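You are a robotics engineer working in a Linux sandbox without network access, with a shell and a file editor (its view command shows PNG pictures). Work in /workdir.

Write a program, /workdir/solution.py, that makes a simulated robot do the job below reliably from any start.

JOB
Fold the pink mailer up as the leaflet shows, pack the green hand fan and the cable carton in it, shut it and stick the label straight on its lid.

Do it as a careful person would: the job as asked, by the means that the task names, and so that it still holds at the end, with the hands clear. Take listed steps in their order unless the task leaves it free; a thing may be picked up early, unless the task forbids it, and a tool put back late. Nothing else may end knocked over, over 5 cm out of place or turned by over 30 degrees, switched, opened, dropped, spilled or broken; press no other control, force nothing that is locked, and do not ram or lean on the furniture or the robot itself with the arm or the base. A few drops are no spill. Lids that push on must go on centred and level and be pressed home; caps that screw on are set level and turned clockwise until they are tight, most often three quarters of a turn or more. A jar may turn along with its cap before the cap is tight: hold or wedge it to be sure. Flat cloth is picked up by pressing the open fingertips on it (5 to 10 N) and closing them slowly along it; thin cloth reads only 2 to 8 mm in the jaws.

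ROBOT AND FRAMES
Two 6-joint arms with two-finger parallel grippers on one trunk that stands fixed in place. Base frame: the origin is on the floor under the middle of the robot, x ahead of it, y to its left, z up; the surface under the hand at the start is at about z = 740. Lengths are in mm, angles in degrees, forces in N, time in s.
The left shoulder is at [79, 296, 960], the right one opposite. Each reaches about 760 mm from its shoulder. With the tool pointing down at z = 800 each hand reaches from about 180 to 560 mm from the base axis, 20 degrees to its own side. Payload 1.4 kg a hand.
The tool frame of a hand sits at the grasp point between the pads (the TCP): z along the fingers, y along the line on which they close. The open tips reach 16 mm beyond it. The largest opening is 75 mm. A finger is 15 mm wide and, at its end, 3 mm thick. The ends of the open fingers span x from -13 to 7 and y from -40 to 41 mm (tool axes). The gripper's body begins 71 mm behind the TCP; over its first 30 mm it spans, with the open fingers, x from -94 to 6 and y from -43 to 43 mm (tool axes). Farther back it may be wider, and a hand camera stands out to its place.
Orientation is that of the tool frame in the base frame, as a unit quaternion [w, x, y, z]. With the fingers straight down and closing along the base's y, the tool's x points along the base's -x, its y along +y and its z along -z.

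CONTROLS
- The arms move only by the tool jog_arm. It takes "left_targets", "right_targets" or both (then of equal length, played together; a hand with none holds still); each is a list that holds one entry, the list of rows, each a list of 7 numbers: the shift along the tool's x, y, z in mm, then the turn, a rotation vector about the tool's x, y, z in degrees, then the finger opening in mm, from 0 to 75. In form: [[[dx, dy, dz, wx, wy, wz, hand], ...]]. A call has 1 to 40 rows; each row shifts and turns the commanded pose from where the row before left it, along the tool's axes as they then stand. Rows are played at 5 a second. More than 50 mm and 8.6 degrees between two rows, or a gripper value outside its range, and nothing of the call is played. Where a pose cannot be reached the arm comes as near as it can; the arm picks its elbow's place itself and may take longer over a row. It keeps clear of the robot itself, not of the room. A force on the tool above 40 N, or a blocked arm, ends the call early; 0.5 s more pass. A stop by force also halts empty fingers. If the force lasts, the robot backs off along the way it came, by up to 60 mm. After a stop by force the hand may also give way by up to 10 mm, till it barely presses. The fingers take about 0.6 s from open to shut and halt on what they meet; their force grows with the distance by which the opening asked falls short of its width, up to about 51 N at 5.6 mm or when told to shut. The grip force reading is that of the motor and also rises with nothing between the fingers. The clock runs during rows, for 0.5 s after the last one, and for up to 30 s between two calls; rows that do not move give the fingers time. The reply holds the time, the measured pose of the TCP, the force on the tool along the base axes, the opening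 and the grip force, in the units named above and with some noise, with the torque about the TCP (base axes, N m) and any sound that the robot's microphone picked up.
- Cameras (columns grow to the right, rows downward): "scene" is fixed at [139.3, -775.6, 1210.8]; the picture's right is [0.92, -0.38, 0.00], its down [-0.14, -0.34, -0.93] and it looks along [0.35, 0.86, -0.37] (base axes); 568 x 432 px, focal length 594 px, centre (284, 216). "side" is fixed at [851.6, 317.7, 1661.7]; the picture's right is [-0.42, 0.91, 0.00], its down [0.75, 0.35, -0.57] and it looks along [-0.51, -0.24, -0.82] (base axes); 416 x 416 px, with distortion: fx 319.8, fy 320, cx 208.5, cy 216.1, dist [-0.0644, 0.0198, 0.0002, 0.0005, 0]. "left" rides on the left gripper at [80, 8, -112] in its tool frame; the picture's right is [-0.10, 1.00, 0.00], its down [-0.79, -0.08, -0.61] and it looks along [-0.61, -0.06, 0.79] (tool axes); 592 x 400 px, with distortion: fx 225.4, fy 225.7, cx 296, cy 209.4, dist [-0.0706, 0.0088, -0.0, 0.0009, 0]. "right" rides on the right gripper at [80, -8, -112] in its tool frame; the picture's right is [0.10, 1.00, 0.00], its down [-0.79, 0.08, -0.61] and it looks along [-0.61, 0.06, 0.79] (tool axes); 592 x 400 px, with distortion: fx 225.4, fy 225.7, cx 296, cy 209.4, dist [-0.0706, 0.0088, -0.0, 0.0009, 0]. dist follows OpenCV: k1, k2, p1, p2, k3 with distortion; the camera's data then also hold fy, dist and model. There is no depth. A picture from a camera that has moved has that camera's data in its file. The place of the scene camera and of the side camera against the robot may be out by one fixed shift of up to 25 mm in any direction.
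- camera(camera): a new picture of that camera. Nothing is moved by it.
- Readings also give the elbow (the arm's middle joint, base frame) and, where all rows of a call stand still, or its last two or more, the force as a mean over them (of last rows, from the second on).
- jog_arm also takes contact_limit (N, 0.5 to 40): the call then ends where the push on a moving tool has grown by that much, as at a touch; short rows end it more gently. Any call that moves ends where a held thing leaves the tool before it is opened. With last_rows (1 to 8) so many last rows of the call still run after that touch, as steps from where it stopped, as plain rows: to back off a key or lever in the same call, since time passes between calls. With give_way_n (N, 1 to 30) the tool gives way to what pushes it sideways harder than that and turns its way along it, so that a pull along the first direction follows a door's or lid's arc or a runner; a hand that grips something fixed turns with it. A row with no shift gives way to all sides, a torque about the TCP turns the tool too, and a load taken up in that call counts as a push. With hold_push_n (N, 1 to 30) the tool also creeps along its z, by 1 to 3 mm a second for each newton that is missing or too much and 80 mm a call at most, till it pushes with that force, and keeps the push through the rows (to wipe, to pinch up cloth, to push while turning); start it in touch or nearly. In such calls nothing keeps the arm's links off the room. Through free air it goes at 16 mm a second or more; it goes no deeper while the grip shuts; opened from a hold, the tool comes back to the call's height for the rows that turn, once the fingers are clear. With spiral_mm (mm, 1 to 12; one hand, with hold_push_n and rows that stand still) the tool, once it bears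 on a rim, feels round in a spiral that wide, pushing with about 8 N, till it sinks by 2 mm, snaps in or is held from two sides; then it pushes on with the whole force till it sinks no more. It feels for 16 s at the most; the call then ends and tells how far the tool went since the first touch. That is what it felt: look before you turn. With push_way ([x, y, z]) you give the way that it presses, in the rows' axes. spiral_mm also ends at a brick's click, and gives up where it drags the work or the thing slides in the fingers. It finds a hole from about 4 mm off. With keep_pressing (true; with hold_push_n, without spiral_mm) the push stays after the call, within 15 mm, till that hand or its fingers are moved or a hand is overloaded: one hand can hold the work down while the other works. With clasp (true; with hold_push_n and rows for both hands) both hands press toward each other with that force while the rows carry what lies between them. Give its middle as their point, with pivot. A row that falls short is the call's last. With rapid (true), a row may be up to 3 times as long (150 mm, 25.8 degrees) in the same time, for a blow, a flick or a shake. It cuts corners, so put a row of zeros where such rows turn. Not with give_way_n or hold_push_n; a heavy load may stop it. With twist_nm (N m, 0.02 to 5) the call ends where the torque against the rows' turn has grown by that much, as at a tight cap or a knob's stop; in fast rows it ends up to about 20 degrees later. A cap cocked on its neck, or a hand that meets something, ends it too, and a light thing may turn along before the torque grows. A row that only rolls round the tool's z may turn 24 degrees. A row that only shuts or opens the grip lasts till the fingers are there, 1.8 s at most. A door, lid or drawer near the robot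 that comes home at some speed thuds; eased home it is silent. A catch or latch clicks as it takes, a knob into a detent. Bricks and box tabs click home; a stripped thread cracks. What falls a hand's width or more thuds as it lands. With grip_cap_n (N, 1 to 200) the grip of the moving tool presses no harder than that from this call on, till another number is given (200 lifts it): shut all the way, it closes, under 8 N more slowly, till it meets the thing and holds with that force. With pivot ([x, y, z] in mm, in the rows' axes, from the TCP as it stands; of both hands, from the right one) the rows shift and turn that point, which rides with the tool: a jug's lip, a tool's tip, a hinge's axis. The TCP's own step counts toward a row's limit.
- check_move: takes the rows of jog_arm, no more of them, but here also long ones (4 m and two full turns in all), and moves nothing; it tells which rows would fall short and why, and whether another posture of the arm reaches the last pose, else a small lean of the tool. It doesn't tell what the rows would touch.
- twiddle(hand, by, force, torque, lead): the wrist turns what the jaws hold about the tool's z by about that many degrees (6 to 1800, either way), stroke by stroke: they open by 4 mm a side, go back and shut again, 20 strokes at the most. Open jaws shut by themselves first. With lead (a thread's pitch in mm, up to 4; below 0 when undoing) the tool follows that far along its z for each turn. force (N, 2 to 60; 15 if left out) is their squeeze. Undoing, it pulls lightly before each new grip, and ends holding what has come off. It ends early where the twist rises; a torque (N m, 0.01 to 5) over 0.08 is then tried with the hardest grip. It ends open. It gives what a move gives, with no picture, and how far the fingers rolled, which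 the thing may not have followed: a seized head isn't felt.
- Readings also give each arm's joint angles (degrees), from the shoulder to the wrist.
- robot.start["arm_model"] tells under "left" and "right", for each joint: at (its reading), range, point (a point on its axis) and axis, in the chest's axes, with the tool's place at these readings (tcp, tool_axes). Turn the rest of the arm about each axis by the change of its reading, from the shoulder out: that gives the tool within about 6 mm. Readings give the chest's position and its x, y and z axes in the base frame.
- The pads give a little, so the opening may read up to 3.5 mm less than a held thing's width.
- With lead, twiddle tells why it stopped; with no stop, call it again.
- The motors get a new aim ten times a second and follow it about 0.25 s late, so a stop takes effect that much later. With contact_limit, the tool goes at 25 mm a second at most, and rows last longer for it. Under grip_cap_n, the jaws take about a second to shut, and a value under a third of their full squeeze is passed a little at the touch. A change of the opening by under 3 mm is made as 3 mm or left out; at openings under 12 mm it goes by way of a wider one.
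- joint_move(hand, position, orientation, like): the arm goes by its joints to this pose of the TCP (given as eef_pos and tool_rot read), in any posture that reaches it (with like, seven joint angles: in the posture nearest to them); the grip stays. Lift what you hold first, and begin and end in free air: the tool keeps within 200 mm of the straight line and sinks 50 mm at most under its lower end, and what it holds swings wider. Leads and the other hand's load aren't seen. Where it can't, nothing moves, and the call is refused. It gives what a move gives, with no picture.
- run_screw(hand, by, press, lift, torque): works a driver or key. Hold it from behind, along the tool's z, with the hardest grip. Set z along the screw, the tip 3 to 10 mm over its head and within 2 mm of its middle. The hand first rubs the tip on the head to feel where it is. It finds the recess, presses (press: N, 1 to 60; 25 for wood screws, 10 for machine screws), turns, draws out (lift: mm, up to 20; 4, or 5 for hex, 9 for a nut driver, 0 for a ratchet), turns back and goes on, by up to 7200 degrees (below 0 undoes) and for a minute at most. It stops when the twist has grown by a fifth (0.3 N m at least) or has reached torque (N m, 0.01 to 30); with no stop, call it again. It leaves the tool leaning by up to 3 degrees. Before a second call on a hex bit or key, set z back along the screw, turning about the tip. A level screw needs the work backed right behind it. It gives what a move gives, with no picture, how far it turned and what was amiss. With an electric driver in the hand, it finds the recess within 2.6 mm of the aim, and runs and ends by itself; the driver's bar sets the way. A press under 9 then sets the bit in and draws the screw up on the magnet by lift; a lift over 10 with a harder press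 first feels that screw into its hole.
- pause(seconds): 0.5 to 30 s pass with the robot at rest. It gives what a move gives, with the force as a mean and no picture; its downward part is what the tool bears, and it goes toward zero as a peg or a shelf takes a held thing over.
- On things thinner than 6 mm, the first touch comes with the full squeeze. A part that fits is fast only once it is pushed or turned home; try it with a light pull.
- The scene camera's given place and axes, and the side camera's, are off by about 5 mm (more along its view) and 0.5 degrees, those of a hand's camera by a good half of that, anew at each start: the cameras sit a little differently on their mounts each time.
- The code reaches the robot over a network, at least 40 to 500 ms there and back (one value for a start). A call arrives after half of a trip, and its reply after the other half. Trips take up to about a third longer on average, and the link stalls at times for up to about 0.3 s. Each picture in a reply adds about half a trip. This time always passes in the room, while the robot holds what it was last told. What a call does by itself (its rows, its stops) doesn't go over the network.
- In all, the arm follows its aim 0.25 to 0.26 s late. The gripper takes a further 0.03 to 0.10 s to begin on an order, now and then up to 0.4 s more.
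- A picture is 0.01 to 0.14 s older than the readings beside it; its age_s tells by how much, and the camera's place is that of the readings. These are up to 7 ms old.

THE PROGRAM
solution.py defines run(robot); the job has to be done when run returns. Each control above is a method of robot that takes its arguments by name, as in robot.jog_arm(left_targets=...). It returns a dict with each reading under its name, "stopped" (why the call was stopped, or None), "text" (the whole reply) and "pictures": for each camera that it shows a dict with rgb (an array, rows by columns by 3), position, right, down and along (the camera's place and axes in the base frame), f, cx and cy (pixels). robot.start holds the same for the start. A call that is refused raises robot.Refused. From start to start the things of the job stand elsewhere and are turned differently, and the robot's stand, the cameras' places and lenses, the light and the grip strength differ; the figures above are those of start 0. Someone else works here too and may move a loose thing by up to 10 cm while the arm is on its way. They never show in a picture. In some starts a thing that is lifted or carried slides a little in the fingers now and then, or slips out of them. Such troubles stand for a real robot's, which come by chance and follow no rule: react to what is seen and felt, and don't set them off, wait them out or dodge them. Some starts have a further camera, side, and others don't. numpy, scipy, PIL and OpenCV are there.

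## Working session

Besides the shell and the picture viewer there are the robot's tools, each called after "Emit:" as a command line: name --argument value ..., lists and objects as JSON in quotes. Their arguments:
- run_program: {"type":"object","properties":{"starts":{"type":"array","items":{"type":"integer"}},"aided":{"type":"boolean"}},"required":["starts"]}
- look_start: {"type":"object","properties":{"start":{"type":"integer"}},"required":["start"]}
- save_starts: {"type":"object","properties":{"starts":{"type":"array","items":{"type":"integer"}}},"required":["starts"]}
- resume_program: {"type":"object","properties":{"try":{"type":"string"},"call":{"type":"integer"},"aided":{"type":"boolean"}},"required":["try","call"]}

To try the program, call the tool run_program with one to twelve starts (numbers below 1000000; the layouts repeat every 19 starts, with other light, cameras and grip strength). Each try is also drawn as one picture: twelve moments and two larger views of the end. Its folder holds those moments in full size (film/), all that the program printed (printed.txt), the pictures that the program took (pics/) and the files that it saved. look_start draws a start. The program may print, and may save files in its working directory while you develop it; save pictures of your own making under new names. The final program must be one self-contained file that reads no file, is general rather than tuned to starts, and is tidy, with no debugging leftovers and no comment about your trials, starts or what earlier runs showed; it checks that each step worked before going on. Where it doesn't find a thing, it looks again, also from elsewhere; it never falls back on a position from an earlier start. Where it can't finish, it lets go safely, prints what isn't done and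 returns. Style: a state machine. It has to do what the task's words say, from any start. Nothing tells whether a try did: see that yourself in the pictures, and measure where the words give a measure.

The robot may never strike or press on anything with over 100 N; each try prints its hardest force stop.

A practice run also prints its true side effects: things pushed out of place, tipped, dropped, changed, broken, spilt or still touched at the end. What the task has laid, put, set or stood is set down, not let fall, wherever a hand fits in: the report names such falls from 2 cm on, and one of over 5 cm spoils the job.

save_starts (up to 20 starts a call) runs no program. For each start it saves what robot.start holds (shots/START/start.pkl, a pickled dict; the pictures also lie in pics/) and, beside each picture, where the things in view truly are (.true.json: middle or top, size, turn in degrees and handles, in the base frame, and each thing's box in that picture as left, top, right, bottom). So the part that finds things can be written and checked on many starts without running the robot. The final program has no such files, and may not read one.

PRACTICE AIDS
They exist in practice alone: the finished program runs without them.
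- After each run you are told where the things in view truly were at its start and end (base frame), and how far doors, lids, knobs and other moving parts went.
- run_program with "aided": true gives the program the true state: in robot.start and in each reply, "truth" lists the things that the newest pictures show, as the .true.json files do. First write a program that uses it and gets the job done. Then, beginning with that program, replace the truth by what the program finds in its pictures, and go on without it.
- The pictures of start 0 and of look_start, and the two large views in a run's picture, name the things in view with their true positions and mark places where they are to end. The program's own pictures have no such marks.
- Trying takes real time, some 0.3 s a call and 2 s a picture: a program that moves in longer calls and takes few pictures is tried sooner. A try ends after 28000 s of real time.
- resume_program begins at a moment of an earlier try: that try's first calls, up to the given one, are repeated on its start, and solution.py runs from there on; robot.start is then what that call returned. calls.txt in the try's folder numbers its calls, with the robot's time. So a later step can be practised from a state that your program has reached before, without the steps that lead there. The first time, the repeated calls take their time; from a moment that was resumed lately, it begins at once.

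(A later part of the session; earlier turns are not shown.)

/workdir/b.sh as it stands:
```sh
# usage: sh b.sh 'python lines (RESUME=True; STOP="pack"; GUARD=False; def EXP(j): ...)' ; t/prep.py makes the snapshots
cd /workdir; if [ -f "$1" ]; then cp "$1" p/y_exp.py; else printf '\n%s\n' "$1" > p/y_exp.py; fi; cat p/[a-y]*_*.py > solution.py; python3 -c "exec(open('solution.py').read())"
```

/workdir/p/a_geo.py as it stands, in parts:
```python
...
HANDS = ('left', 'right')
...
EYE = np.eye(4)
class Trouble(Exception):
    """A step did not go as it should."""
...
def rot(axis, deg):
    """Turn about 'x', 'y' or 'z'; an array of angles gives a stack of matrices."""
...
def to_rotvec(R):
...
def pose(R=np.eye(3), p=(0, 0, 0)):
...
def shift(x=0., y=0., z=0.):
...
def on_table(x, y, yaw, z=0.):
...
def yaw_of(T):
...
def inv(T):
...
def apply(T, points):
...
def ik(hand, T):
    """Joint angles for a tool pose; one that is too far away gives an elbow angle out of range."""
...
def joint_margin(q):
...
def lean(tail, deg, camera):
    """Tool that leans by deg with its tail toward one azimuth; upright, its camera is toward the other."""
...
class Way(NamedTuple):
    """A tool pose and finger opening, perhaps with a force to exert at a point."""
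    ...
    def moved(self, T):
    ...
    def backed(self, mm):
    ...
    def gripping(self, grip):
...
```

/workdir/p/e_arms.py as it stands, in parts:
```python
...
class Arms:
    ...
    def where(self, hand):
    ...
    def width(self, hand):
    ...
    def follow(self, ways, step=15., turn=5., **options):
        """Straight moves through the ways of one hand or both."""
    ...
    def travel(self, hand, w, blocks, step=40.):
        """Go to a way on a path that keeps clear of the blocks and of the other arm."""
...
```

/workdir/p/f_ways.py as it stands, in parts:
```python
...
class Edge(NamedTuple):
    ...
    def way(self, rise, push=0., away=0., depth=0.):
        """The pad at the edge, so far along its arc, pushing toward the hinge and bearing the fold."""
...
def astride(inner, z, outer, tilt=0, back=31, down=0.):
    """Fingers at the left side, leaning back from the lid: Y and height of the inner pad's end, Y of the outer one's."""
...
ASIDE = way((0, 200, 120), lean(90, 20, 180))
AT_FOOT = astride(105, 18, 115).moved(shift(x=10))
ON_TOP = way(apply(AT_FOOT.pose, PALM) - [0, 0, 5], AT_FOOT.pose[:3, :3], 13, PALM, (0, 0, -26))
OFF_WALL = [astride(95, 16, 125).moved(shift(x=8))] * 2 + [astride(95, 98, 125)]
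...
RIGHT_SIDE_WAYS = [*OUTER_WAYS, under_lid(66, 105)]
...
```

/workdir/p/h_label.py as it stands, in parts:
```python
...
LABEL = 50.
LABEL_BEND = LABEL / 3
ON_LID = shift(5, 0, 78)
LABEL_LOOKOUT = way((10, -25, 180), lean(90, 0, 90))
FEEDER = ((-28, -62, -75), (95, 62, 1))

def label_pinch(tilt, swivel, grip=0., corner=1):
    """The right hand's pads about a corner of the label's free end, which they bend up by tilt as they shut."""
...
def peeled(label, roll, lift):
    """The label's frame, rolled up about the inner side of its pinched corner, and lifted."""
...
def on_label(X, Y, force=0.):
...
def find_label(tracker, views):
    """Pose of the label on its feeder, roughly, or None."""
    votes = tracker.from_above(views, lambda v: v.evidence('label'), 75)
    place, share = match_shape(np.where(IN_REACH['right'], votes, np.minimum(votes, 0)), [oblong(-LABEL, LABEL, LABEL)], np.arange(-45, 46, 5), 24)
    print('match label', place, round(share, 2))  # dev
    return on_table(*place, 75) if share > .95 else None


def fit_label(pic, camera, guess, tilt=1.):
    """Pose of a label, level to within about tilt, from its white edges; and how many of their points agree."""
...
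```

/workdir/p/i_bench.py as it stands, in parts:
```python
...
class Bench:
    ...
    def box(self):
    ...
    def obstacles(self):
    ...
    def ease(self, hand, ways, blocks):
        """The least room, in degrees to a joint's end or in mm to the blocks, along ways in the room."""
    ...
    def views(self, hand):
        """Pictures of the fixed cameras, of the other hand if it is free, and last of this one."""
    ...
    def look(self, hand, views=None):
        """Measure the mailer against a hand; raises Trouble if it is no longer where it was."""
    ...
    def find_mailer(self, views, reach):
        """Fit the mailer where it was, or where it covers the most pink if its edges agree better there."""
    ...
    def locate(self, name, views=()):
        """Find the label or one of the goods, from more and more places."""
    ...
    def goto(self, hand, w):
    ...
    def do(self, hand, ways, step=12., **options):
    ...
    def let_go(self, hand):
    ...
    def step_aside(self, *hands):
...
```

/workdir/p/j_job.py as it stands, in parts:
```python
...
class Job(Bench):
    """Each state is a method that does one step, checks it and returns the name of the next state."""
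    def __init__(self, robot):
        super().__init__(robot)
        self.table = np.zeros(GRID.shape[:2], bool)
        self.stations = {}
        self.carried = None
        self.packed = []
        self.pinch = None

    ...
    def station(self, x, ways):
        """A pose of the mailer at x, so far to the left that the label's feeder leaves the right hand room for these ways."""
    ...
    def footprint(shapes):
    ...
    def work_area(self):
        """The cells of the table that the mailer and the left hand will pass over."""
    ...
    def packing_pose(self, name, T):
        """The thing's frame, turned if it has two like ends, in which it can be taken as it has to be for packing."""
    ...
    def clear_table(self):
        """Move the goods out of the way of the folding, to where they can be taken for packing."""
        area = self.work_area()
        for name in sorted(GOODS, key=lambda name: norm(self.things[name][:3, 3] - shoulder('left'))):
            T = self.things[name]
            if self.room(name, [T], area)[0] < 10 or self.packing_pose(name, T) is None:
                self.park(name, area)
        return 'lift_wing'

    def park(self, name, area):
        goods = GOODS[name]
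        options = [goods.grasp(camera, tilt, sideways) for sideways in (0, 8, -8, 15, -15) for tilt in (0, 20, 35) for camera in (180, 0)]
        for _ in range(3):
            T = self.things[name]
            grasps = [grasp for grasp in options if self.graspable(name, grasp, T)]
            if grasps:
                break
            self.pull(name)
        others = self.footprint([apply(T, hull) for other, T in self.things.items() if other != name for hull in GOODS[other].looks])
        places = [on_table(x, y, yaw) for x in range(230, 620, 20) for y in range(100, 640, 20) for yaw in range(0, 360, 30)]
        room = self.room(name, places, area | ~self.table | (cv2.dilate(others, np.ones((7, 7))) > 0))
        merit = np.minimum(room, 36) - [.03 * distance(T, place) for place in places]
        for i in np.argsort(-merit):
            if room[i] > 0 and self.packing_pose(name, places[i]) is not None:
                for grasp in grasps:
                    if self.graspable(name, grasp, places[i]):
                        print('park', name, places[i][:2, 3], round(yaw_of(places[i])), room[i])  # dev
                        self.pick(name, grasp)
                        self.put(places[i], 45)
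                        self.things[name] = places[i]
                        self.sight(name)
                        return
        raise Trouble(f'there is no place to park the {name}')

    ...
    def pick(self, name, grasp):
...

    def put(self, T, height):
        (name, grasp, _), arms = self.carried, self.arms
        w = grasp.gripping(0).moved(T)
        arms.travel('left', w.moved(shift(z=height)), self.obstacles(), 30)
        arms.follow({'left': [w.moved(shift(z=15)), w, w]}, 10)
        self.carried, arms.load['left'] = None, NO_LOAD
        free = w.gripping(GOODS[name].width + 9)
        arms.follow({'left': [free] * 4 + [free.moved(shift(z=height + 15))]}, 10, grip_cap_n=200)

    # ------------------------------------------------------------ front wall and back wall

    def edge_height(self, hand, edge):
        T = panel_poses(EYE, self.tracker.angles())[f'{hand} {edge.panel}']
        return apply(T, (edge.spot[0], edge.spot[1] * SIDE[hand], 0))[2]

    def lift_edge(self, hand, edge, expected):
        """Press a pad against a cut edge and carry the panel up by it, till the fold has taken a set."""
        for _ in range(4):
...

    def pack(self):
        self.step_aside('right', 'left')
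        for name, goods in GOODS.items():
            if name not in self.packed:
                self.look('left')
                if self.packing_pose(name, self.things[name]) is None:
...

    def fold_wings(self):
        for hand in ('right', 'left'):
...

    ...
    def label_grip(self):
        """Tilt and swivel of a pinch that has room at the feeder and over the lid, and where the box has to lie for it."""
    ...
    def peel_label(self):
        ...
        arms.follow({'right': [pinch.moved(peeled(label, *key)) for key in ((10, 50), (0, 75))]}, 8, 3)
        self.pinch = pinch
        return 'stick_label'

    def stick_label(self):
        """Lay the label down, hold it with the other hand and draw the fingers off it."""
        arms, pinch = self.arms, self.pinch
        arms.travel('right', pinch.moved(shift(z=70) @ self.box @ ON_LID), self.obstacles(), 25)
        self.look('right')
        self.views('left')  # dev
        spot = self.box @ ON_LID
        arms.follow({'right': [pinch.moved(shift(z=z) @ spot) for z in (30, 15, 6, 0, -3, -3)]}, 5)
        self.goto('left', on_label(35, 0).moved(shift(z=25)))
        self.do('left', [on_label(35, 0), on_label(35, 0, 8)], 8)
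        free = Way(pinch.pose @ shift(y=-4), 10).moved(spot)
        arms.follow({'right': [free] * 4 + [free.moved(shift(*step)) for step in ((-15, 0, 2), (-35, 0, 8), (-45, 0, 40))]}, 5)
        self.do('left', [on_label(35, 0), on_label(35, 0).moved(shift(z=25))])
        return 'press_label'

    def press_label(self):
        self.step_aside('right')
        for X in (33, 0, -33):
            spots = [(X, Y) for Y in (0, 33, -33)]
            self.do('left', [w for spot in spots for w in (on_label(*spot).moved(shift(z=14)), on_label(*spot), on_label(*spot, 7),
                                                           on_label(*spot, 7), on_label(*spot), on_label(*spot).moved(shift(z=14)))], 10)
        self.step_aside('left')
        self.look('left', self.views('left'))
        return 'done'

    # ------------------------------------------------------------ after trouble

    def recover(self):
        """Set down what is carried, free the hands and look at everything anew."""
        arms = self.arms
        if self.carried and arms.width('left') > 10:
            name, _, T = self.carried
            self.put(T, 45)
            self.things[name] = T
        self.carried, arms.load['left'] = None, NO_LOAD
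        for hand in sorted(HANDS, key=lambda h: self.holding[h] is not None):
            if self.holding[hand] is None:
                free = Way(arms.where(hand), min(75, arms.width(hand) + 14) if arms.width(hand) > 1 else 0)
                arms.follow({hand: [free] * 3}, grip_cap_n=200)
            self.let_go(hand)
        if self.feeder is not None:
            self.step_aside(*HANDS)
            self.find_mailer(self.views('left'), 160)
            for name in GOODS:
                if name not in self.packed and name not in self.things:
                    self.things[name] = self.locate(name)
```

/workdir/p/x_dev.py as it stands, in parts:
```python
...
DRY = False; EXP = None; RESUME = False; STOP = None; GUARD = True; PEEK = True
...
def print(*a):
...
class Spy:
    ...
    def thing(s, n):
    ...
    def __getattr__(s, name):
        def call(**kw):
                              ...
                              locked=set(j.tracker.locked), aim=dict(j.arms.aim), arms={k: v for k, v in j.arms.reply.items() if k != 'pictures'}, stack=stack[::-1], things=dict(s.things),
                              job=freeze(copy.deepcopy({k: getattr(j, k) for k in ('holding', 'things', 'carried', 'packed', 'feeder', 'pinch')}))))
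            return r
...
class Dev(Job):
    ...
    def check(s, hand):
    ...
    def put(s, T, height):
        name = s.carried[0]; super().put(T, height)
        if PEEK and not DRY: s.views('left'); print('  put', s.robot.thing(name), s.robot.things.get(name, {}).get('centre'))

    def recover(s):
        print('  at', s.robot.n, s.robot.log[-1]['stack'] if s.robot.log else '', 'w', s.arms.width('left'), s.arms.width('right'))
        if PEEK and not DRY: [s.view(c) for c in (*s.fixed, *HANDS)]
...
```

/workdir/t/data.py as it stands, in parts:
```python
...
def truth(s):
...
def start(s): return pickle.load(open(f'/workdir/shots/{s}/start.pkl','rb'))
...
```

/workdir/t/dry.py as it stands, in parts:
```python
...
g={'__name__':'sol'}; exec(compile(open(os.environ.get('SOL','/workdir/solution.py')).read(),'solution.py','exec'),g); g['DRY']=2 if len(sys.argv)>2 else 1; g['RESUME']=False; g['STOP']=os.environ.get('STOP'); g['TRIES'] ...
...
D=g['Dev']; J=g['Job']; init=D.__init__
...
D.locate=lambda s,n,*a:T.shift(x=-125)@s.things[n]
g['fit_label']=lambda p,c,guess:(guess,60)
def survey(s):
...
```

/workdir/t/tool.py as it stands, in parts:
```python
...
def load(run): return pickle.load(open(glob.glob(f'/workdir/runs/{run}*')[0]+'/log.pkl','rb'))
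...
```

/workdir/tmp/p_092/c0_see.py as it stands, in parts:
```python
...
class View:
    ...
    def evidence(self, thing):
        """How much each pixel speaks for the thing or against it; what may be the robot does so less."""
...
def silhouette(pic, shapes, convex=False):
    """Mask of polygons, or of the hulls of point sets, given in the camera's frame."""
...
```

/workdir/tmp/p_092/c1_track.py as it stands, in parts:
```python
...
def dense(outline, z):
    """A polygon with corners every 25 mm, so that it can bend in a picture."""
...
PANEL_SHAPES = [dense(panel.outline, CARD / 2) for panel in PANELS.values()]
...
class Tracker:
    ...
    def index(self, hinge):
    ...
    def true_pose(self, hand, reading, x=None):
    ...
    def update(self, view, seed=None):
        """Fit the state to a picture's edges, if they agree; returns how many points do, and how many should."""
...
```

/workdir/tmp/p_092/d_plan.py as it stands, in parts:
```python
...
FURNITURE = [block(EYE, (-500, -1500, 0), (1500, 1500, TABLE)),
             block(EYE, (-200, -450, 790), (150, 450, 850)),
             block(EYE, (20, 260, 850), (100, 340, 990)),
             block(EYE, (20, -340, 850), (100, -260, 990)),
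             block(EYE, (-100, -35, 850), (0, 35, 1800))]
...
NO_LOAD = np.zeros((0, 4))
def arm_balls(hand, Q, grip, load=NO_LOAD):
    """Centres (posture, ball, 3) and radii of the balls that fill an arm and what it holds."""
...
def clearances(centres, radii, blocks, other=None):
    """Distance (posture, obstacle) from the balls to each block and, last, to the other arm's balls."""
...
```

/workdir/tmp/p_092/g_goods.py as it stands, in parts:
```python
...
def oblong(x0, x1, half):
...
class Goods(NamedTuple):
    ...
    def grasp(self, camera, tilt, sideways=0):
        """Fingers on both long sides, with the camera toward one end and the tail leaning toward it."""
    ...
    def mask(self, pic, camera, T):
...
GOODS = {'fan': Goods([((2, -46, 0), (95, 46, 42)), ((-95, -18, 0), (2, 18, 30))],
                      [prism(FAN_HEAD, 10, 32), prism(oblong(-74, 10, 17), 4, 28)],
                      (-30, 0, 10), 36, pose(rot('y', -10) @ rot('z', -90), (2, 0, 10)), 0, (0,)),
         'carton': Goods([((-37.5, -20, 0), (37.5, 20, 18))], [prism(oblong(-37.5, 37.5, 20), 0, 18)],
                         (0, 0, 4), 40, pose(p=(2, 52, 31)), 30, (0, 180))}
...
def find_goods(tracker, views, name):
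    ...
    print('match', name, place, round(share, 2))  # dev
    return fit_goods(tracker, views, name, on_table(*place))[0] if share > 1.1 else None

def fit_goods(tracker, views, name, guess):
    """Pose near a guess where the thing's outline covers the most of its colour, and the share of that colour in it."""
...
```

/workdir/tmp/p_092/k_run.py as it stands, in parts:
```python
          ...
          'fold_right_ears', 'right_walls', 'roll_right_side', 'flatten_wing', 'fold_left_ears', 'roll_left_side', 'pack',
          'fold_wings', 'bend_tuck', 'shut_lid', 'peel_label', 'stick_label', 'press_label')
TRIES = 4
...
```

```bash
cd /workdir; python3 - <<'E'
def sub(p,a,b,n=1):
    s=open(p).read(); assert s.count(a)>=1,(p,a); assert n!=1 or s.count(a)==1,(p,a,s.count(a)); open(p,'w').write(s.replace(a,b))
def between(p,a,b,new):
    s=open(p).read(); i=s.index(a); k=s.index(b,i) if b else len(s); open(p,'w').write(s[:i]+new+s[k:])
B,J,W,AR,H='p/i_bench.py','p/j_job.py','p/f_ways.py','p/e_arms.py','p/h_label.py'
sub(H,"LABEL_LOOKOUT = way((10, -25, 180), lean(90, 0, 90))\n","")
sub(H,"ON_LID = shift(5, 0, 78)","ON_LID = shift(3, 0, 78)")
sub(W,"ON_TOP = way","OVERHEAD = way((-6, -20, 180), lean(90, 0, 90))\nON_TOP = way")
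sub(W,"AT_FOOT = astride(105, 18, 115).moved(shift(x=10))\n","")
sub(W,"ON_TOP = way","AT_FOOT = astride(105, 18, 115).moved(shift(x=10))\nON_TOP = way")
sub(J,"        self.packed = []\n","")
sub(J,'''        area = self.work_area()
        for name in sorted(''','''        area = self.work_area()
        self.things.update({name: self.locate(name) for name in GOODS if name not in self.things})
        for name in sorted(''')
between(J,"    def put(self","    # ------------------------------------------------------------ front wall",'''    def carry(self, T, height):
        self.arms.travel('left', self.carried[1].gripping(0).moved(shift(z=height) @ T), self.obstacles(), 30)

    def put(self, T, height):
        """Set the thing down from above its place, allowing for how far it has slid in the fingers."""
        (name, grasp, _), arms = self.carried, self.arms
        held = arms.where('left') @ inv(grasp.pose)
        seen, share = fit_goods(self.tracker, [self.view('left')], name, held)
        slid = (inv(held) @ seen)[0, 3]
        print('held', name, round(share, 2), (inv(held) @ seen)[:2, 3], round(yaw_of(inv(held) @ seen)))  # dev
        w = grasp.gripping(0).moved(T @ shift(x=-slid * (5 < abs(slid) < 30)))
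        arms.follow({'left': [w.moved(shift(z=z)) for z in (height, 15, 0, 0)]}, 10)
        self.carried, arms.load['left'] = None, NO_LOAD
        free = w.gripping(GOODS[name].width + 9)
        arms.follow({'left': [free] * 4 + [free.moved(shift(z=height + 15))]}, 10, grip_cap_n=200)

    def set_down(self, T):
        name = self.carried[0]
        self.carry(T, 45)
        self.put(T, 45)
        self.things[name] = T

''')
sub(J,'''                        self.put(places[i], 45)
                        self.things[name] = places[i]
''','''                        self.set_down(places[i])
''')
between(J,"    def pack(self):","    def fold_wings",'''    def in_box(self, name):
        """Whether the thing shows through the box's opening."""
        self.goto('left', OVERHEAD)
        view = self.view('left')
        self.look('left', [view])
        camera, goods = self.tracker.camera(view), GOODS[name]
        opening = silhouette(view.pic, [apply(inv(camera) @ self.box, dense(oblong(-56, 56, 102), 70))])
        shown = (view.evidence(name) > 0)[opening > 0].sum() / goods.mask(view.pic, camera, self.box @ goods.packed).sum()
        print('in box', name, round(shown, 2))  # dev
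        return shown > .25

    def pack(self):
        self.step_aside('right', 'left')
        for name, goods in GOODS.items():
            if name not in self.things:
                if self.in_box(name):
                    continue
                self.things[name] = self.locate(name)
            if self.packing_pose(name, self.things[name]) is None:
                self.park(name, self.footprint([apply(self.box, shape * 1.1) for shape in PANEL_SHAPES[:4]]) > 0)
            self.things[name] = self.packing_pose(name, self.things[name])
            self.pick(name, goods.grasp(180, goods.lean))
            self.carry(self.box @ goods.packed, 95)
            self.look('left')
            self.put(self.box @ goods.packed, 95)
            if not self.in_box(name):
                raise Trouble(f'the {name} is not in the box')
        return 'fold_wings'

''')
between(J,"        self.pinch = pinch\n","    def press_label",'''        self.pinch = pinch
        return 'lay_label'

    def lay_label(self):
        """Hold the label over the lid, set it straight as the other hand's camera sees it, and lay it down."""
        arms, pinch = self.arms, self.pinch
        if pinch is None:
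            return 'peel_label'
        arms.travel('right', pinch.moved(shift(z=70) @ self.box @ ON_LID), self.obstacles(), 25)
        arms.follow({'right': [pinch.moved(shift(z=35) @ self.box @ ON_LID)]}, 5)
        self.goto('left', OVERHEAD.moved(shift(20, 0, 15)))
        view = self.view('left')
        self.look('left', [view])
        camera, held = self.tracker.camera(view), self.tracker.true_pose('right', arms.aim['right']) @ inv(pinch.pose)
        if view.white[silhouette(view.pic, [apply(inv(camera) @ held, dense(LABEL_OUTLINE, 0))]) > 0].mean() < .25:
            self.pinch = None
            raise Trouble('the label is not in the hand')
        seen, agreeing = fit_label(view.pic, camera, held, 6)
        off = inv(held) @ seen if agreeing > 25 else EYE
        print('label held', agreeing, (inv(held) @ seen)[:3, 3], to_rotvec((inv(held) @ seen)[:3, :3]))  # dev
        spot = self.box @ ON_LID @ inv(pose(rot('z', yaw_of(off)), (*off[:2, 3], 0)))
        arms.follow({'right': [pinch.moved(shift(z=z) @ spot) for z in (35, 35, 15, 6, 0, -3, -3)]}, 5)
        return 'free_label'

    def free_label(self):
        """Hold the label down with the other hand and draw the fingers off it."""
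        self.goto('left', on_label(35, 0).moved(shift(z=25)))
        self.do('left', [on_label(35, 0), on_label(35, 0, 8)], 8)
        free = Way(self.tracker.true_pose('right', self.arms.aim['right']) @ shift(y=-4), 10)
        steps = [(0, 0, 0)] * 4 + [(-15, 0, 2), (-35, 0, 8), (-45, 0, 40)]
        self.arms.follow({'right': [free.moved(shift(*self.box[:3, :3] @ step)) for step in steps]}, 5)
        self.pinch = None
        self.do('left', [on_label(35, 0), on_label(35, 0).moved(shift(z=25))])
        return 'press_label'

''')
between(J,"    def press_label",None,'''    def press_label(self):
        self.step_aside('right')
        self.goto('left', on_label(33, 0).moved(shift(z=25)))
        for X in (33, 0, -33):
            self.do('left', [on_label(X, Y, force).moved(shift(z=z)) for Y in (0, 33, -33)
                             for z, force in ((14, 0), (0, 0), (0, 7), (0, 7), (0, 0), (14, 0))], 10)
        self.goto('left', OVERHEAD.moved(shift(x=20)))
        view = self.view('left')
        self.step_aside('left')
        self.look('left', [view])
        label, agreeing = fit_label(view.pic, self.tracker.camera(view), self.box @ ON_LID)
        off = inv(self.box @ ON_LID) @ label
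        print('label on lid', agreeing, off[:3, 3], to_rotvec(off[:3, :3]))  # dev
        if agreeing < 35 or abs(yaw_of(off)) > 6:
            raise Trouble('the label does not lie flat and straight')
        return 'done'

    # ------------------------------------------------------------ after trouble

    def recover(self):
        """Set down what is carried, free the hands, except one that holds the label, and look at the mailer anew."""
        arms, hands = self.arms, HANDS if self.pinch is None else ('left',)
        if self.carried and arms.width('left') > 10:
            self.set_down(self.carried[2])
        self.carried, arms.load['left'] = None, NO_LOAD
        for hand in sorted(hands, key=lambda h: self.holding[h] is not None):
            if self.holding[hand] is None:
                free = Way(arms.where(hand), min(75, arms.width(hand) + 14) if arms.width(hand) > 1 else 0)
                back = [w for w in (free.backed(40), free.backed(40).moved(shift(z=40))) if joint_margin(ik(hand, w.pose)) > 3]
                arms.follow({hand: [free] * 3 + back}, grip_cap_n=200)
            self.let_go(hand)
        if self.feeder is not None:
            self.step_aside(*hands)
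            self.find_mailer(self.views('left'), 160)
            if self.expected:
                self.check('left')
''')
sub(H,"LABEL_BEND = ","LABEL_OUTLINE = oblong(-LABEL, LABEL, LABEL)\nLABEL_BEND = ")
sub(H,"[oblong(-LABEL, LABEL, LABEL)]","[LABEL_OUTLINE]")
sub('p/k_run.py',"'stick_label', ","'lay_label', 'free_label', ")
sub('p/x_dev.py',"'carried', 'packed', 'feeder', 'pinch'","'carried', 'expected', 'feeder', 'pinch'")
sub('p/x_dev.py','''        if PEEK and not DRY: s.views('left'); print('  put',''','''        if not DRY: print('  put',''')
sub('p/x_dev.py',"    def recover(s):\n","    def in_box(s, name):\n        r = super().in_box(name); print('  ', s.robot.thing(name)); return r\n\n    def recover(s):\n")
sub('t/dry.py',"g['fit_label']=lambda p,c,guess:(guess,60)","""g['fit_label']=lambda p,c,guess,*a:(guess,60); g['fit_goods']=lambda t,v,n,guess:(guess,1)
D.in_box=lambda s,n:s.goto('left',g['OVERHEAD']) or True
class V:
    def __init__(s,n): s.name=n; s.pic=fake.start['pictures'][n]; s.white=np.ones(s.pic['rgb'].shape[:2])
D.view=lambda s,n:V(n)""")
sub('p/g_goods.py',"share > 1.1","share > 1.")
E
sh b.sh ''; cd t; python3 dry.py 3,0,5,8,11,13,16,17 > ../tmp/d1.txt 2>&1 & cd /workdir/t; python3 dry.py 1,4,6,9,10,14,18 > ../tmp/d2.txt 2>&1; wait; cat ../tmp/d1.txt ../tmp/d2.txt | grep -v -i warn | grep -v "ret = " | cut -c1-200
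```

```text
--- 3
CRASH: 
  File "solution.py", line 2220, in state
    return getattr(Job, name)(s)
           ~~~~~~~~~~~~~~~~~~^^^
  File "solution.py", line 1803, in crease_front_wall
    self.approach('left', start.moved(shift(z=20)))
    ~~~~~~~~~~~~~^^^^^^^^^^^^^^^^^^^^^^^^^^^^^^^^^^
  File "solution.py", line 1412, in approach
    self.goto(hand, w)
    ~~~~~~~~~^^^^^^^^^
  File "solution.py", line 1409, in goto
    self.arms.travel(hand, self.placed(hand, w), self.obstacles())
    ~~~~~~~~~~~~~~~~^^^^^^^^^^^^^^^^^^^^^^^^^^^^^^^^^^^^^^^^^^^^^^
  File "/workdir/t/dry.py", line 38, in travel2
    try: travel(s,h,w,*a,**k)
         ~~~~~~^^^^^^^^^^^^^^
  File "solution.py", line 933, in travel
    rows = [(self.aim[hand], w.grip)] * 2 * (w.grip < self.grip[hand] - 5)
           ~~~~~~~~~~~~~~~~~~~~~~~~~~~~~~~^~~~~~~~~~~~~~~~~~~~~~~~~~~~~~~~
TypeError: can't multiply sequence by non-int of type 'numpy.bool'

survey crease_front_wall t=187 1 troubles
  edge 168.0 [array([320.,  10.]), array([320.,  10.]), array([371.,  80.])] park fan [510. 520.] 0 34.38 park carton [330. 520.] 30 36.6832
--- 0
CRASH: 
  File "solution.py", line 2220, in state
    return getattr(Job, name)(s)
           ~~~~~~~~~~~~~~~~~~^^^
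  File "solution.py", line 1803, in crease_front_wall
    self.approach('left', start.moved(shift(z=20)))
    ~~~~~~~~~~~~~^^^^^^^^^^^^^^^^^^^^^^^^^^^^^^^^^^
  File "solution.py", line 1412, in approach
    self.goto(hand, w)
    ~~~~~~~~~^^^^^^^^^
  File "solution.py", line 1409, in goto
    self.arms.travel(hand, self.placed(hand, w), self.obstacles())
    ~~~~~~~~~~~~~~~~^^^^^^^^^^^^^^^^^^^^^^^^^^^^^^^^^^^^^^^^^^^^^^
  File "/workdir/t/dry.py", line 38, in travel2
    try: travel(s,h,w,*a,**k)
         ~~~~~~^^^^^^^^^^^^^^
  File "solution.py", line 933, in travel
    rows = [(self.aim[hand], w.grip)] * 2 * (w.grip < self.grip[hand] - 5)
           ~~~~~~~~~~~~~~~~~~~~~~~~~~~~~~~^~~~~~~~~~~~~~~~~~~~~~~~~~~~~~~~
TypeError: can't multiply sequence by non-int of type 'numpy.bool'

survey crease_front_wall t=175 1 troubles
  edge 128.0 [array([320.,  10.]), array([320.,  10.]), array([371.,  80.])] park fan [230. 420.] 90 43.6772
--- 5
CRASH: 
  File "solution.py", line 2220, in state
    return getattr(Job, name)(s)
           ~~~~~~~~~~~~~~~~~~^^^
  File "solution.py", line 1803, in crease_front_wall
    self.approach('left', start.moved(shift(z=20)))
    ~~~~~~~~~~~~~^^^^^^^^^^^^^^^^^^^^^^^^^^^^^^^^^^
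  File "solution.py", line 1412, in approach
    self.goto(hand, w)
    ~~~~~~~~~^^^^^^^^^
  File "solution.py", line 1409, in goto
    self.arms.travel(hand, self.placed(hand, w), self.obstacles())
    ~~~~~~~~~~~~~~~~^^^^^^^^^^^^^^^^^^^^^^^^^^^^^^^^^^^^^^^^^^^^^^
  File "/workdir/t/dry.py", line 38, in travel2
    try: travel(s,h,w,*a,**k)
         ~~~~~~^^^^^^^^^^^^^^
  File "solution.py", line 933, in travel
    rows = [(self.aim[hand], w.grip)] * 2 * (w.grip < self.grip[hand] - 5)
           ~~~~~~~~~~~~~~~~~~~~~~~~~~~~~~~^~~~~~~~~~~~~~~~~~~~~~~~~~~~~~~~
TypeError: can't multiply sequence by non-int of type 'numpy.bool'

survey crease_front_wall t=224 1 troubles
  edge 264.0 [array([320.,  10.]), array([374.,  10.]), array([371.,  10.])] park fan [510. 420.] 120 36.6832 park carton [350. 460.] 180 38.2
--- 8
CRASH: 
  File "solution.py", line 2220, in state
    return getattr(Job, name)(s)
           ~~~~~~~~~~~~~~~~~~^^^
  File "solution.py", line 1803, in crease_front_wall
    self.approach('left', start.moved(shift(z=20)))
    ~~~~~~~~~~~~~^^^^^^^^^^^^^^^^^^^^^^^^^^^^^^^^^^
  File "solution.py", line 1412, in approach
    self.goto(hand, w)
    ~~~~~~~~~^^^^^^^^^
  File "solution.py", line 1409, in goto
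    self.arms.travel(hand, self.placed(hand, w), self.obstacles())
    ~~~~~~~~~~~~~~~~^^^^^^^^^^^^^^^^^^^^^^^^^^^^^^^^^^^^^^^^^^^^^^
  File "/workdir/t/dry.py", line 38, in travel2
    try: travel(s,h,w,*a,**k)
         ~~~~~~^^^^^^^^^^^^^^
  File "solution.py", line 933, in travel
    rows = [(self.aim[hand], w.grip)] * 2 * (w.grip < self.grip[hand] - 5)
           ~~~~~~~~~~~~~~~~~~~~~~~~~~~~~~~^~~~~~~~~~~~~~~~~~~~~~~~~~~~~~~~
TypeError: can't multiply sequence by non-int of type 'numpy.bool'

survey crease_front_wall t=184 1 troubles
  edge 168.0 [array([320.,  10.]), array([320.,  10.]), array([371.,  10.])] park fan [310. 460.] 30 38.846 park carton [530. 360.] -150 36.0372
--- 11
CRASH: 
  File "solution.py", line 2220, in state
    return getattr(Job, name)(s)
           ~~~~~~~~~~~~~~~~~~^^^
  File "solution.py", line 1803, in crease_front_wall
    self.approach('left', start.moved(shift(z=20)))
    ~~~~~~~~~~~~~^^^^^^^^^^^^^^^^^^^^^^^^^^^^^^^^^^
  File "solution.py", line 1412, in approach
    self.goto(hand, w)
    ~~~~~~~~~^^^^^^^^^
  File "solution.py", line 1409, in goto
    self.arms.travel(hand, self.placed(hand, w), self.obstacles())
    ~~~~~~~~~~~~~~~~^^^^^^^^^^^^^^^^^^^^^^^^^^^^^^^^^^^^^^^^^^^^^^
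  File "/workdir/t/dry.py", line 38, in travel2
    try: travel(s,h,w,*a,**k)
         ~~~~~~^^^^^^^^^^^^^^
  File "solution.py", line 933, in travel
    rows = [(self.aim[hand], w.grip)] * 2 * (w.grip < self.grip[hand] - 5)
           ~~~~~~~~~~~~~~~~~~~~~~~~~~~~~~~^~~~~~~~~~~~~~~~~~~~~~~~~~~~~~~~
TypeError: can't multiply sequence by non-int of type 'numpy.bool'

survey crease_front_wall t=185 1 troubles
  edge 172.0 [array([320.,  10.]), array([320.,  10.]), array([371.,  10.])] park fan [450. 460.] 0 42.1604 park carton [610. 400.] 60 45.84
--- 13
CRASH: 
  File "solution.py", line 2220, in state
    return getattr(Job, name)(s)
           ~~~~~~~~~~~~~~~~~~^^^
  File "solution.py", line 1803, in crease_front_wall
    self.approach('left', start.moved(shift(z=20)))
    ~~~~~~~~~~~~~^^^^^^^^^^^^^^^^^^^^^^^^^^^^^^^^^^
  File "solution.py", line 1412, in approach
    self.goto(hand, w)
    ~~~~~~~~~^^^^^^^^^
  File "solution.py", line 1409, in goto
    self.arms.travel(hand, self.placed(hand, w), self.obstacles())
    ~~~~~~~~~~~~~~~~^^^^^^^^^^^^^^^^^^^^^^^^^^^^^^^^^^^^^^^^^^^^^^
  File "/workdir/t/dry.py", line 38, in travel2
    try: travel(s,h,w,*a,**k)
         ~~~~~~^^^^^^^^^^^^^^
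  File "solution.py", line 933, in travel
    rows = [(self.aim[hand], w.grip)] * 2 * (w.grip < self.grip[hand] - 5)
           ~~~~~~~~~~~~~~~~~~~~~~~~~~~~~~~^~~~~~~~~~~~~~~~~~~~~~~~~~~~~~~~
TypeError: can't multiply sequence by non-int of type 'numpy.bool'

survey crease_front_wall t=198 1 troubles
  edge 144.0 [array([320.,  10.]), array([320.,  10.]), array([371.,  10.])] park fan [510. 420.] -30 34.38 park carton [230. 360.] -90 38.2
--- 16
CRASH: 
  File "solution.py", line 2220, in state
    return getattr(Job, name)(s)
           ~~~~~~~~~~~~~~~~~~^^^
  File "solution.py", line 1803, in crease_front_wall
    self.approach('left', start.moved(shift(z=20)))
    ~~~~~~~~~~~~~^^^^^^^^^^^^^^^^^^^^^^^^^^^^^^^^^^
  File "solution.py", line 1412, in approach
    self.goto(hand, w)
    ~~~~~~~~~^^^^^^^^^
  File "solution.py", line 1409, in goto
    self.arms.travel(hand, self.placed(hand, w), self.obstacles())
    ~~~~~~~~~~~~~~~~^^^^^^^^^^^^^^^^^^^^^^^^^^^^^^^^^^^^^^^^^^^^^^
  File "/workdir/t/dry.py", line 38, in travel2
    try: travel(s,h,w,*a,**k)
         ~~~~~~^^^^^^^^^^^^^^
  File "solution.py", line 933, in travel
    rows = [(self.aim[hand], w.grip)] * 2 * (w.grip < self.grip[hand] - 5)
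           ~~~~~~~~~~~~~~~~~~~~~~~~~~~~~~~^~~~~~~~~~~~~~~~~~~~~~~~~~~~~~~~
TypeError: can't multiply sequence by non-int of type 'numpy.bool'

survey crease_front_wall t=193 1 troubles
  edge 132.0 [array([320.,  10.]), array([320.,  10.]), array([371.,  40.])] park carton [230. 380.] 90 39.8572 park fan [550. 420.] 60 41.5144
--- 17
CRASH: 
  File "solution.py", line 2220, in state
    return getattr(Job, name)(s)
           ~~~~~~~~~~~~~~~~~~^^^
  File "solution.py", line 1803, in crease_front_wall
    self.approach('left', start.moved(shift(z=20)))
    ~~~~~~~~~~~~~^^^^^^^^^^^^^^^^^^^^^^^^^^^^^^^^^^
  File "solution.py", line 1412, in approach
    self.goto(hand, w)
    ~~~~~~~~~^^^^^^^^^
  File "solution.py", line 1409, in goto
    self.arms.travel(hand, self.placed(hand, w), self.obstacles())
    ~~~~~~~~~~~~~~~~^^^^^^^^^^^^^^^^^^^^^^^^^^^^^^^^^^^^^^^^^^^^^^
  File "/workdir/t/dry.py", line 38, in travel2
    try: travel(s,h,w,*a,**k)
         ~~~~~~^^^^^^^^^^^^^^
  File "solution.py", line 933, in travel
    rows = [(self.aim[hand], w.grip)] * 2 * (w.grip < self.grip[hand] - 5)
           ~~~~~~~~~~~~~~~~~~~~~~~~~~~~~~~^~~~~~~~~~~~~~~~~~~~~~~~~~~~~~~~
TypeError: can't multiply sequence by non-int of type 'numpy.bool'

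survey crease_front_wall t=216 1 troubles
  edge 232.0 [array([320.,  10.]), array([342.,  10.]), array([371., 100.])] park fan [510. 500.] 90 38.2 park carton [610. 460.] 180 30.56
--- 1
CRASH: 
  File "solution.py", line 2220, in state
    return getattr(Job, name)(s)
           ~~~~~~~~~~~~~~~~~~^^^
  File "solution.py", line 1803, in crease_front_wall
    self.approach('left', start.moved(shift(z=20)))
    ~~~~~~~~~~~~~^^^^^^^^^^^^^^^^^^^^^^^^^^^^^^^^^^
  File "solution.py", line 1412, in approach
    self.goto(hand, w)
    ~~~~~~~~~^^^^^^^^^
  File "solution.py", line 1409, in goto
    self.arms.travel(hand, self.placed(hand, w), self.obstacles())
    ~~~~~~~~~~~~~~~~^^^^^^^^^^^^^^^^^^^^^^^^^^^^^^^^^^^^^^^^^^^^^^
  File "/workdir/t/dry.py", line 38, in travel2
    try: travel(s,h,w,*a,**k)
         ~~~~~~^^^^^^^^^^^^^^
  File "solution.py", line 933, in travel
    rows = [(self.aim[hand], w.grip)] * 2 * (w.grip < self.grip[hand] - 5)
           ~~~~~~~~~~~~~~~~~~~~~~~~~~~~~~~^~~~~~~~~~~~~~~~~~~~~~~~~~~~~~~~
TypeError: can't multiply sequence by non-int of type 'numpy.bool'

survey crease_front_wall t=192 1 troubles
  edge 168.0 [array([320.,  10.]), array([320.,  10.]), array([371., 110.])] park carton [230. 400.] -90 38.2 park fan [530. 480.] 60 26.2344
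--- 4
CRASH: 
  File "solution.py", line 2220, in state
    return getattr(Job, name)(s)
           ~~~~~~~~~~~~~~~~~~^^^
  File "solution.py", line 1803, in crease_front_wall
    self.approach('left', start.moved(shift(z=20)))
    ~~~~~~~~~~~~~^^^^^^^^^^^^^^^^^^^^^^^^^^^^^^^^^^
  File "solution.py", line 1412, in approach
    self.goto(hand, w)
    ~~~~~~~~~^^^^^^^^^
  File "solution.py", line 1409, in goto
    self.arms.travel(hand, self.placed(hand, w), self.obstacles())
    ~~~~~~~~~~~~~~~~^^^^^^^^^^^^^^^^^^^^^^^^^^^^^^^^^^^^^^^^^^^^^^
  File "/workdir/t/dry.py", line 38, in travel2
    try: travel(s,h,w,*a,**k)
         ~~~~~~^^^^^^^^^^^^^^
  File "solution.py", line 933, in travel
    rows = [(self.aim[hand], w.grip)] * 2 * (w.grip < self.grip[hand] - 5)
           ~~~~~~~~~~~~~~~~~~~~~~~~~~~~~~~^~~~~~~~~~~~~~~~~~~~~~~~~~~~~~~~
TypeError: can't multiply sequence by non-int of type 'numpy.bool'

survey crease_front_wall t=190 1 troubles
  edge 152.0 [array([320.,  10.]), array([320.,  10.]), array([371.,  10.])] park carton [250. 440.] -90 36.6832 park fan [490. 440.] -30 42.02
--- 6
CRASH: 
  File "solution.py", line 2220, in state
    return getattr(Job, name)(s)
           ~~~~~~~~~~~~~~~~~~^^^
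  File "solution.py", line 1803, in crease_front_wall
    self.approach('left', start.moved(shift(z=20)))
    ~~~~~~~~~~~~~^^^^^^^^^^^^^^^^^^^^^^^^^^^^^^^^^^
  File "solution.py", line 1412, in approach
    self.goto(hand, w)
    ~~~~~~~~~^^^^^^^^^
  File "solution.py", line 1409, in goto
    self.arms.travel(hand, self.placed(hand, w), self.obstacles())
    ~~~~~~~~~~~~~~~~^^^^^^^^^^^^^^^^^^^^^^^^^^^^^^^^^^^^^^^^^^^^^^
  File "/workdir/t/dry.py", line 38, in travel2
    try: travel(s,h,w,*a,**k)
         ~~~~~~^^^^^^^^^^^^^^
  File "solution.py", line 933, in travel
    rows = [(self.aim[hand], w.grip)] * 2 * (w.grip < self.grip[hand] - 5)
           ~~~~~~~~~~~~~~~~~~~~~~~~~~~~~~~^~~~~~~~~~~~~~~~~~~~~~~~~~~~~~~~
TypeError: can't multiply sequence by non-int of type 'numpy.bool'

survey crease_front_wall t=222 1 troubles
  edge 272.0 [array([320.,  10.]), array([382.,  10.]), array([371.,  10.])] park carton [590. 380.] 0 47.4972 park fan [430. 460.] 0 26.2344
--- 9
CRASH: 
  File "solution.py", line 2220, in state
    return getattr(Job, name)(s)
           ~~~~~~~~~~~~~~~~~~^^^
  File "solution.py", line 1803, in crease_front_wall
    self.approach('left', start.moved(shift(z=20)))
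    ~~~~~~~~~~~~~^^^^^^^^^^^^^^^^^^^^^^^^^^^^^^^^^^
  File "solution.py", line 1412, in approach
    self.goto(hand, w)
    ~~~~~~~~~^^^^^^^^^
  File "solution.py", line 1409, in goto
    self.arms.travel(hand, self.placed(hand, w), self.obstacles())
    ~~~~~~~~~~~~~~~~^^^^^^^^^^^^^^^^^^^^^^^^^^^^^^^^^^^^^^^^^^^^^^
  File "/workdir/t/dry.py", line 38, in travel2
    try: travel(s,h,w,*a,**k)
         ~~~~~~^^^^^^^^^^^^^^
  File "solution.py", line 933, in travel
    rows = [(self.aim[hand], w.grip)] * 2 * (w.grip < self.grip[hand] - 5)
           ~~~~~~~~~~~~~~~~~~~~~~~~~~~~~~~^~~~~~~~~~~~~~~~~~~~~~~~~~~~~~~~
TypeError: can't multiply sequence by non-int of type 'numpy.bool'

survey crease_front_wall t=186 1 troubles
  edge 136.0 [array([320.,  10.]), array([320.,  10.]), array([371.,  80.])] park fan [270. 480.] 60 38.3404 park carton [510. 420.] -90 38.2
--- 10
CRASH: 
  File "solution.py", line 2220, in state
    return getattr(Job, name)(s)
           ~~~~~~~~~~~~~~~~~~^^^
  File "solution.py", line 1803, in crease_front_wall
    self.approach('left', start.moved(shift(z=20)))
    ~~~~~~~~~~~~~^^^^^^^^^^^^^^^^^^^^^^^^^^^^^^^^^^
  File "solution.py", line 1412, in approach
    self.goto(hand, w)
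    ~~~~~~~~~^^^^^^^^^
  File "solution.py", line 1409, in goto
    self.arms.travel(hand, self.placed(hand, w), self.obstacles())
    ~~~~~~~~~~~~~~~~^^^^^^^^^^^^^^^^^^^^^^^^^^^^^^^^^^^^^^^^^^^^^^
  File "/workdir/t/dry.py", line 38, in travel2
    try: travel(s,h,w,*a,**k)
         ~~~~~~^^^^^^^^^^^^^^
  File "solution.py", line 933, in travel
    rows = [(self.aim[hand], w.grip)] * 2 * (w.grip < self.grip[hand] - 5)
           ~~~~~~~~~~~~~~~~~~~~~~~~~~~~~~~^~~~~~~~~~~~~~~~~~~~~~~~~~~~~~~~
TypeError: can't multiply sequence by non-int of type 'numpy.bool'

survey crease_front_wall t=232 1 troubles
  edge 272.0 [array([320.,  10.]), array([382.,  10.]), array([371.,  10.])] park fan [530. 420.] -30 41.5144 park carton [370. 460.] 180 26.74
--- 14
CRASH: 
  File "solution.py", line 2220, in state
    return getattr(Job, name)(s)
           ~~~~~~~~~~~~~~~~~~^^^
  File "solution.py", line 1803, in crease_front_wall
    self.approach('left', start.moved(shift(z=20)))
    ~~~~~~~~~~~~~^^^^^^^^^^^^^^^^^^^^^^^^^^^^^^^^^^
  File "solution.py", line 1412, in approach
    self.goto(hand, w)
    ~~~~~~~~~^^^^^^^^^
  File "solution.py", line 1409, in goto
    self.arms.travel(hand, self.placed(hand, w), self.obstacles())
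    ~~~~~~~~~~~~~~~~^^^^^^^^^^^^^^^^^^^^^^^^^^^^^^^^^^^^^^^^^^^^^^
  File "/workdir/t/dry.py", line 38, in travel2
    try: travel(s,h,w,*a,**k)
         ~~~~~~^^^^^^^^^^^^^^
  File "solution.py", line 933, in travel
    rows = [(self.aim[hand], w.grip)] * 2 * (w.grip < self.grip[hand] - 5)
           ~~~~~~~~~~~~~~~~~~~~~~~~~~~~~~~^~~~~~~~~~~~~~~~~~~~~~~~~~~~~~~~
TypeError: can't multiply sequence by non-int of type 'numpy.bool'

survey crease_front_wall t=191 1 troubles
  edge 116.0 [array([320.,  10.]), array([320.,  10.]), array([371.,  30.])] park fan [250. 440.] 60 42.02 park carton [510. 380.] 90 38.2
--- 18
CRASH: 
  File "solution.py", line 2220, in state
    return getattr(Job, name)(s)
           ~~~~~~~~~~~~~~~~~~^^^
  File "solution.py", line 1803, in crease_front_wall
    self.approach('left', start.moved(shift(z=20)))
    ~~~~~~~~~~~~~^^^^^^^^^^^^^^^^^^^^^^^^^^^^^^^^^^
  File "solution.py", line 1412, in approach
    self.goto(hand, w)
    ~~~~~~~~~^^^^^^^^^
  File "solution.py", line 1409, in goto
    self.arms.travel(hand, self.placed(hand, w), self.obstacles())
    ~~~~~~~~~~~~~~~~^^^^^^^^^^^^^^^^^^^^^^^^^^^^^^^^^^^^^^^^^^^^^^
  File "/workdir/t/dry.py", line 38, in travel2
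    try: travel(s,h,w,*a,**k)
         ~~~~~~^^^^^^^^^^^^^^
  File "solution.py", line 933, in travel
    rows = [(self.aim[hand], w.grip)] * 2 * (w.grip < self.grip[hand] - 5)
           ~~~~~~~~~~~~~~~~~~~~~~~~~~~~~~~^~~~~~~~~~~~~~~~~~~~~~~~~~~~~~~~
TypeError: can't multiply sequence by non-int of type 'numpy.bool'

survey crease_front_wall t=189 1 troubles
  edge 180.0 [array([320.,  10.]), array([320.,  10.]), array([371.,  70.])] park fan [290. 480.] 60 38.3404 park carton [550. 400.] -150 36.6832
```

```bash
cd /workdir; python3 - <<'E'
p='p/e_arms.py'; s=open(p).read()
s=s.replace("rows = [(self.aim[hand], w.grip)] * 2 * (w.grip < self.grip[hand] - 5)","rows = [(self.aim[hand], w.grip)] * 2 if w.grip < self.grip[hand] - 5 else []"); open(p,'w').write(s)
E
sh b.sh ''; cd t; python3 dry.py 3,11 > ../tmp/d1.txt 2>&1 & cd /workdir/t; python3 dry.py 1,17 > ../tmp/d2.txt 2>&1; wait; cat ../tmp/d1.txt ../tmp/d2.txt | grep -v -i warn | grep -v "ret = " | cut -c1-200 | head -40
```

```text
--- 3
lay_label: the left arm is in the way
lay_label lay_label t=593 1 troubles
  edge 168.0 [array([320.,  10.]), array([320.,  10.]), array([371.,  80.])] park fan [510. 520.] 0 34.38 park carton [330. 520.] 30 36.6832 grip (38, -36) [371.   0.] 12
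   roll_side plate 13 l
--- 11
lay_label: the left arm cannot reach that far
lay_label lay_label t=590 1 troubles
  edge 172.0 [array([320.,  10.]), array([320.,  10.]), array([371.,  10.])] park fan [450. 460.] 0 42.1604 park carton [610. 400.] 60 45.84 grip (32, -24) [371.  10.] 0
   peel_label lim 3 r [ -26.   31.  167.  -78.   71. -115.]
--- 1
done press_label t=654 0 troubles
  edge 168.0 [array([320.,  10.]), array([320.,  10.]), array([371., 110.])] park carton [230. 400.] -90 38.2 park fan [530. 480.] 60 26.2344 grip (32, -6) [371. 110.] 0
   roll_side plate 11 l
--- 17
done press_label t=681 0 troubles
  edge 232.0 [array([320.,  10.]), array([342.,  10.]), array([371., 100.])] park fan [510. 500.] 90 38.2 park carton [610. 460.] 180 30.56 grip (32, 0) [371. 100.] 0
   roll_side plate 12 l
```

```bash
cd /workdir/t; python3 - <<'E' 2>&1 | head -70
from data import *
import types
G=[]
for N in range(19):
    tr=truth(N); j=Job.__new__(Job); j.feeder=on_table(*tr['label']['centre'][:2],tr['label']['yaw']+90,75); box=j.station(371,RIGHT_SIDE_WAYS); j.tracker=types.SimpleNamespace(box=lambda:box)
    g,b=j.label_grip(); ways=[label_pinch(*g,32).moved(j.feeder@shift(x=x)) for x in (-36,0)]+[label_pinch(*g).moved(T) for T in (peeled(j.feeder,20,20),b@ON_LID,b@ON_LID@shift(-45,0,40),b@ON_LID@shift(0,0,70))]
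    G.append((g,b)); print(N,box[1,3],g,b[:2,3],round(yaw_of(b)),[round(j.ease('right',[w],FURNITURE)) for w in ways])
pickle.dump(G,open('../tmp/G.pkl','wb'))
def test(w,zs,dx=0):
    out=[]
    for g,b in G:
        q=ik('left',w.moved(b).pose); L=arm_balls('left',q,0)
        c=min(clearances(*L,[],arm_balls('right',ik('right',label_pinch(*g).moved(b@ON_LID@shift(*z)).pose),0)).min() for z in zs)
        out.append((joint_margin(q),c))
    return np.min(out,0).round()
for w in [(0,200,120,90,20,180),(40,230,130,90,20,150),(40,210,130,90,20,120),(60,200,130,90,15,100)]: print('wait',w,test(way(w[:3],lean(*w[3:])),[(0,0,70),(0,0,35)]))
for w in [(14,-20,195,90,0,90),(20,-20,170,90,0,90),(25,-25,170,135,10,90),(30,-40,170,90,10,90),(40,0,165,90,0,60),(40,-20,165,135,10,70),(30,-30,165,110,12,80)]: print('over',w,test(way(w[:3],lean(*w[3:])),[(0,0,0),(0,0,35)]))
for a in [(70,20,100),(60,20,80),(45,20,70),(70,25,120)]: print('hold',a,test(way((35,0,79),lean(*a)),[(0,0,0),(-45,0,40)]),test(way((35,0,104),lean(*a)),[(0,0,0)]),test(way((-33,-33,79),lean(*a)),[(0,-200,100)]),test(way((33,-33,93),lean(*a)),[(0,-200,100)]))
E
```

```text
0 80.0 (32, 0) [371.  80.] 0 [27, 33, 26, 33, 17, 33]
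1 110.0 (32, -6) [371. 110.] 0 [11, 18, 14, 31, 10, 24]
2 10.0 (32, 0) [371.  10.] 0 [15, 24, 22, 34, 32, 34]
3 80.0 (38, -36) [371.   0.] 12 [2, 6, 13, 15, 6, 4]
4 10.0 (32, 0) [371.  10.] 0 [14, 23, 23, 34, 32, 34]
5 10.0 (32, 0) [371.  10.] 0 [14, 15, 28, 34, 32, 34]
6 10.0 (32, -6) [371.  10.] 0 [8, 10, 21, 31, 30, 31]
7 10.0 (32, 0) [371.  10.] 0 [20, 28, 24, 34, 32, 34]
8 10.0 (32, 0) [371.  10.] 0 [47, 50, 61, 34, 32, 34]
9 80.0 (26, -12) [371.  80.] 0 [6, 10, 20, 19, 10, 23]
10 10.0 (32, -18) [371.  10.] 0 [9, 11, 22, 28, 20, 24]
11 10.0 (32, -24) [371.  10.] 0 [2, 6, 14, 16, 4, 5]
12 60.0 (26, -12) [371.  60.] 0 [8, 11, 22, 19, 13, 23]
13 10.0 (32, 0) [371.  10.] 0 [16, 25, 23, 34, 32, 34]
14 30.0 (32, 0) [371.  30.] 0 [9, 12, 23, 34, 32, 34]
15 10.0 (32, 0) [371.  10.] 0 [51, 49, 61, 34, 32, 34]
16 40.0 (32, -6) [371.  40.] 0 [8, 16, 14, 31, 30, 31]
17 100.0 (32, 0) [371. 100.] 0 [24, 31, 27, 33, 10, 33]
18 70.0 (32, 0) [371.  70.] 0 [36, 41, 33, 33, 23, 33]
wait (0, 200, 120, 90, 20, 180) [ 29. -20.]
wait (40, 230, 130, 90, 20, 150) [22. 42.]
wait (40, 210, 130, 90, 20, 120) [25. 48.]
wait (60, 200, 130, 90, 15, 100) [26. 41.]
over (14, -20, 195, 90, 0, 90) [-57.  23.]
over (20, -20, 170, 90, 0, 90) [-24.  19.]
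over (25, -25, 170, 135, 10, 90) [16. 64.]
over (30, -40, 170, 90, 10, 90) [ 7. 52.]
over (40, 0, 165, 90, 0, 60) [ 4. 59.]
over (40, -20, 165, 135, 10, 70) [19. 66.]
over (30, -30, 165, 110, 12, 80) [21. 68.]
hold (70, 20, 100) [32. 44.] [27. 61.] [ 41. -22.] [27. 25.]
hold (60, 20, 80) [28. 63.] [23. 65.] [ 37. -21.] [23. 10.]
hold (45, 20, 70) [19. 65.] [14. 66.] [ 29. -25.] [13.  4.]
hold (70, 25, 120) [32. 26.] [28. 47.] [43. -3.] [28. 42.]
```

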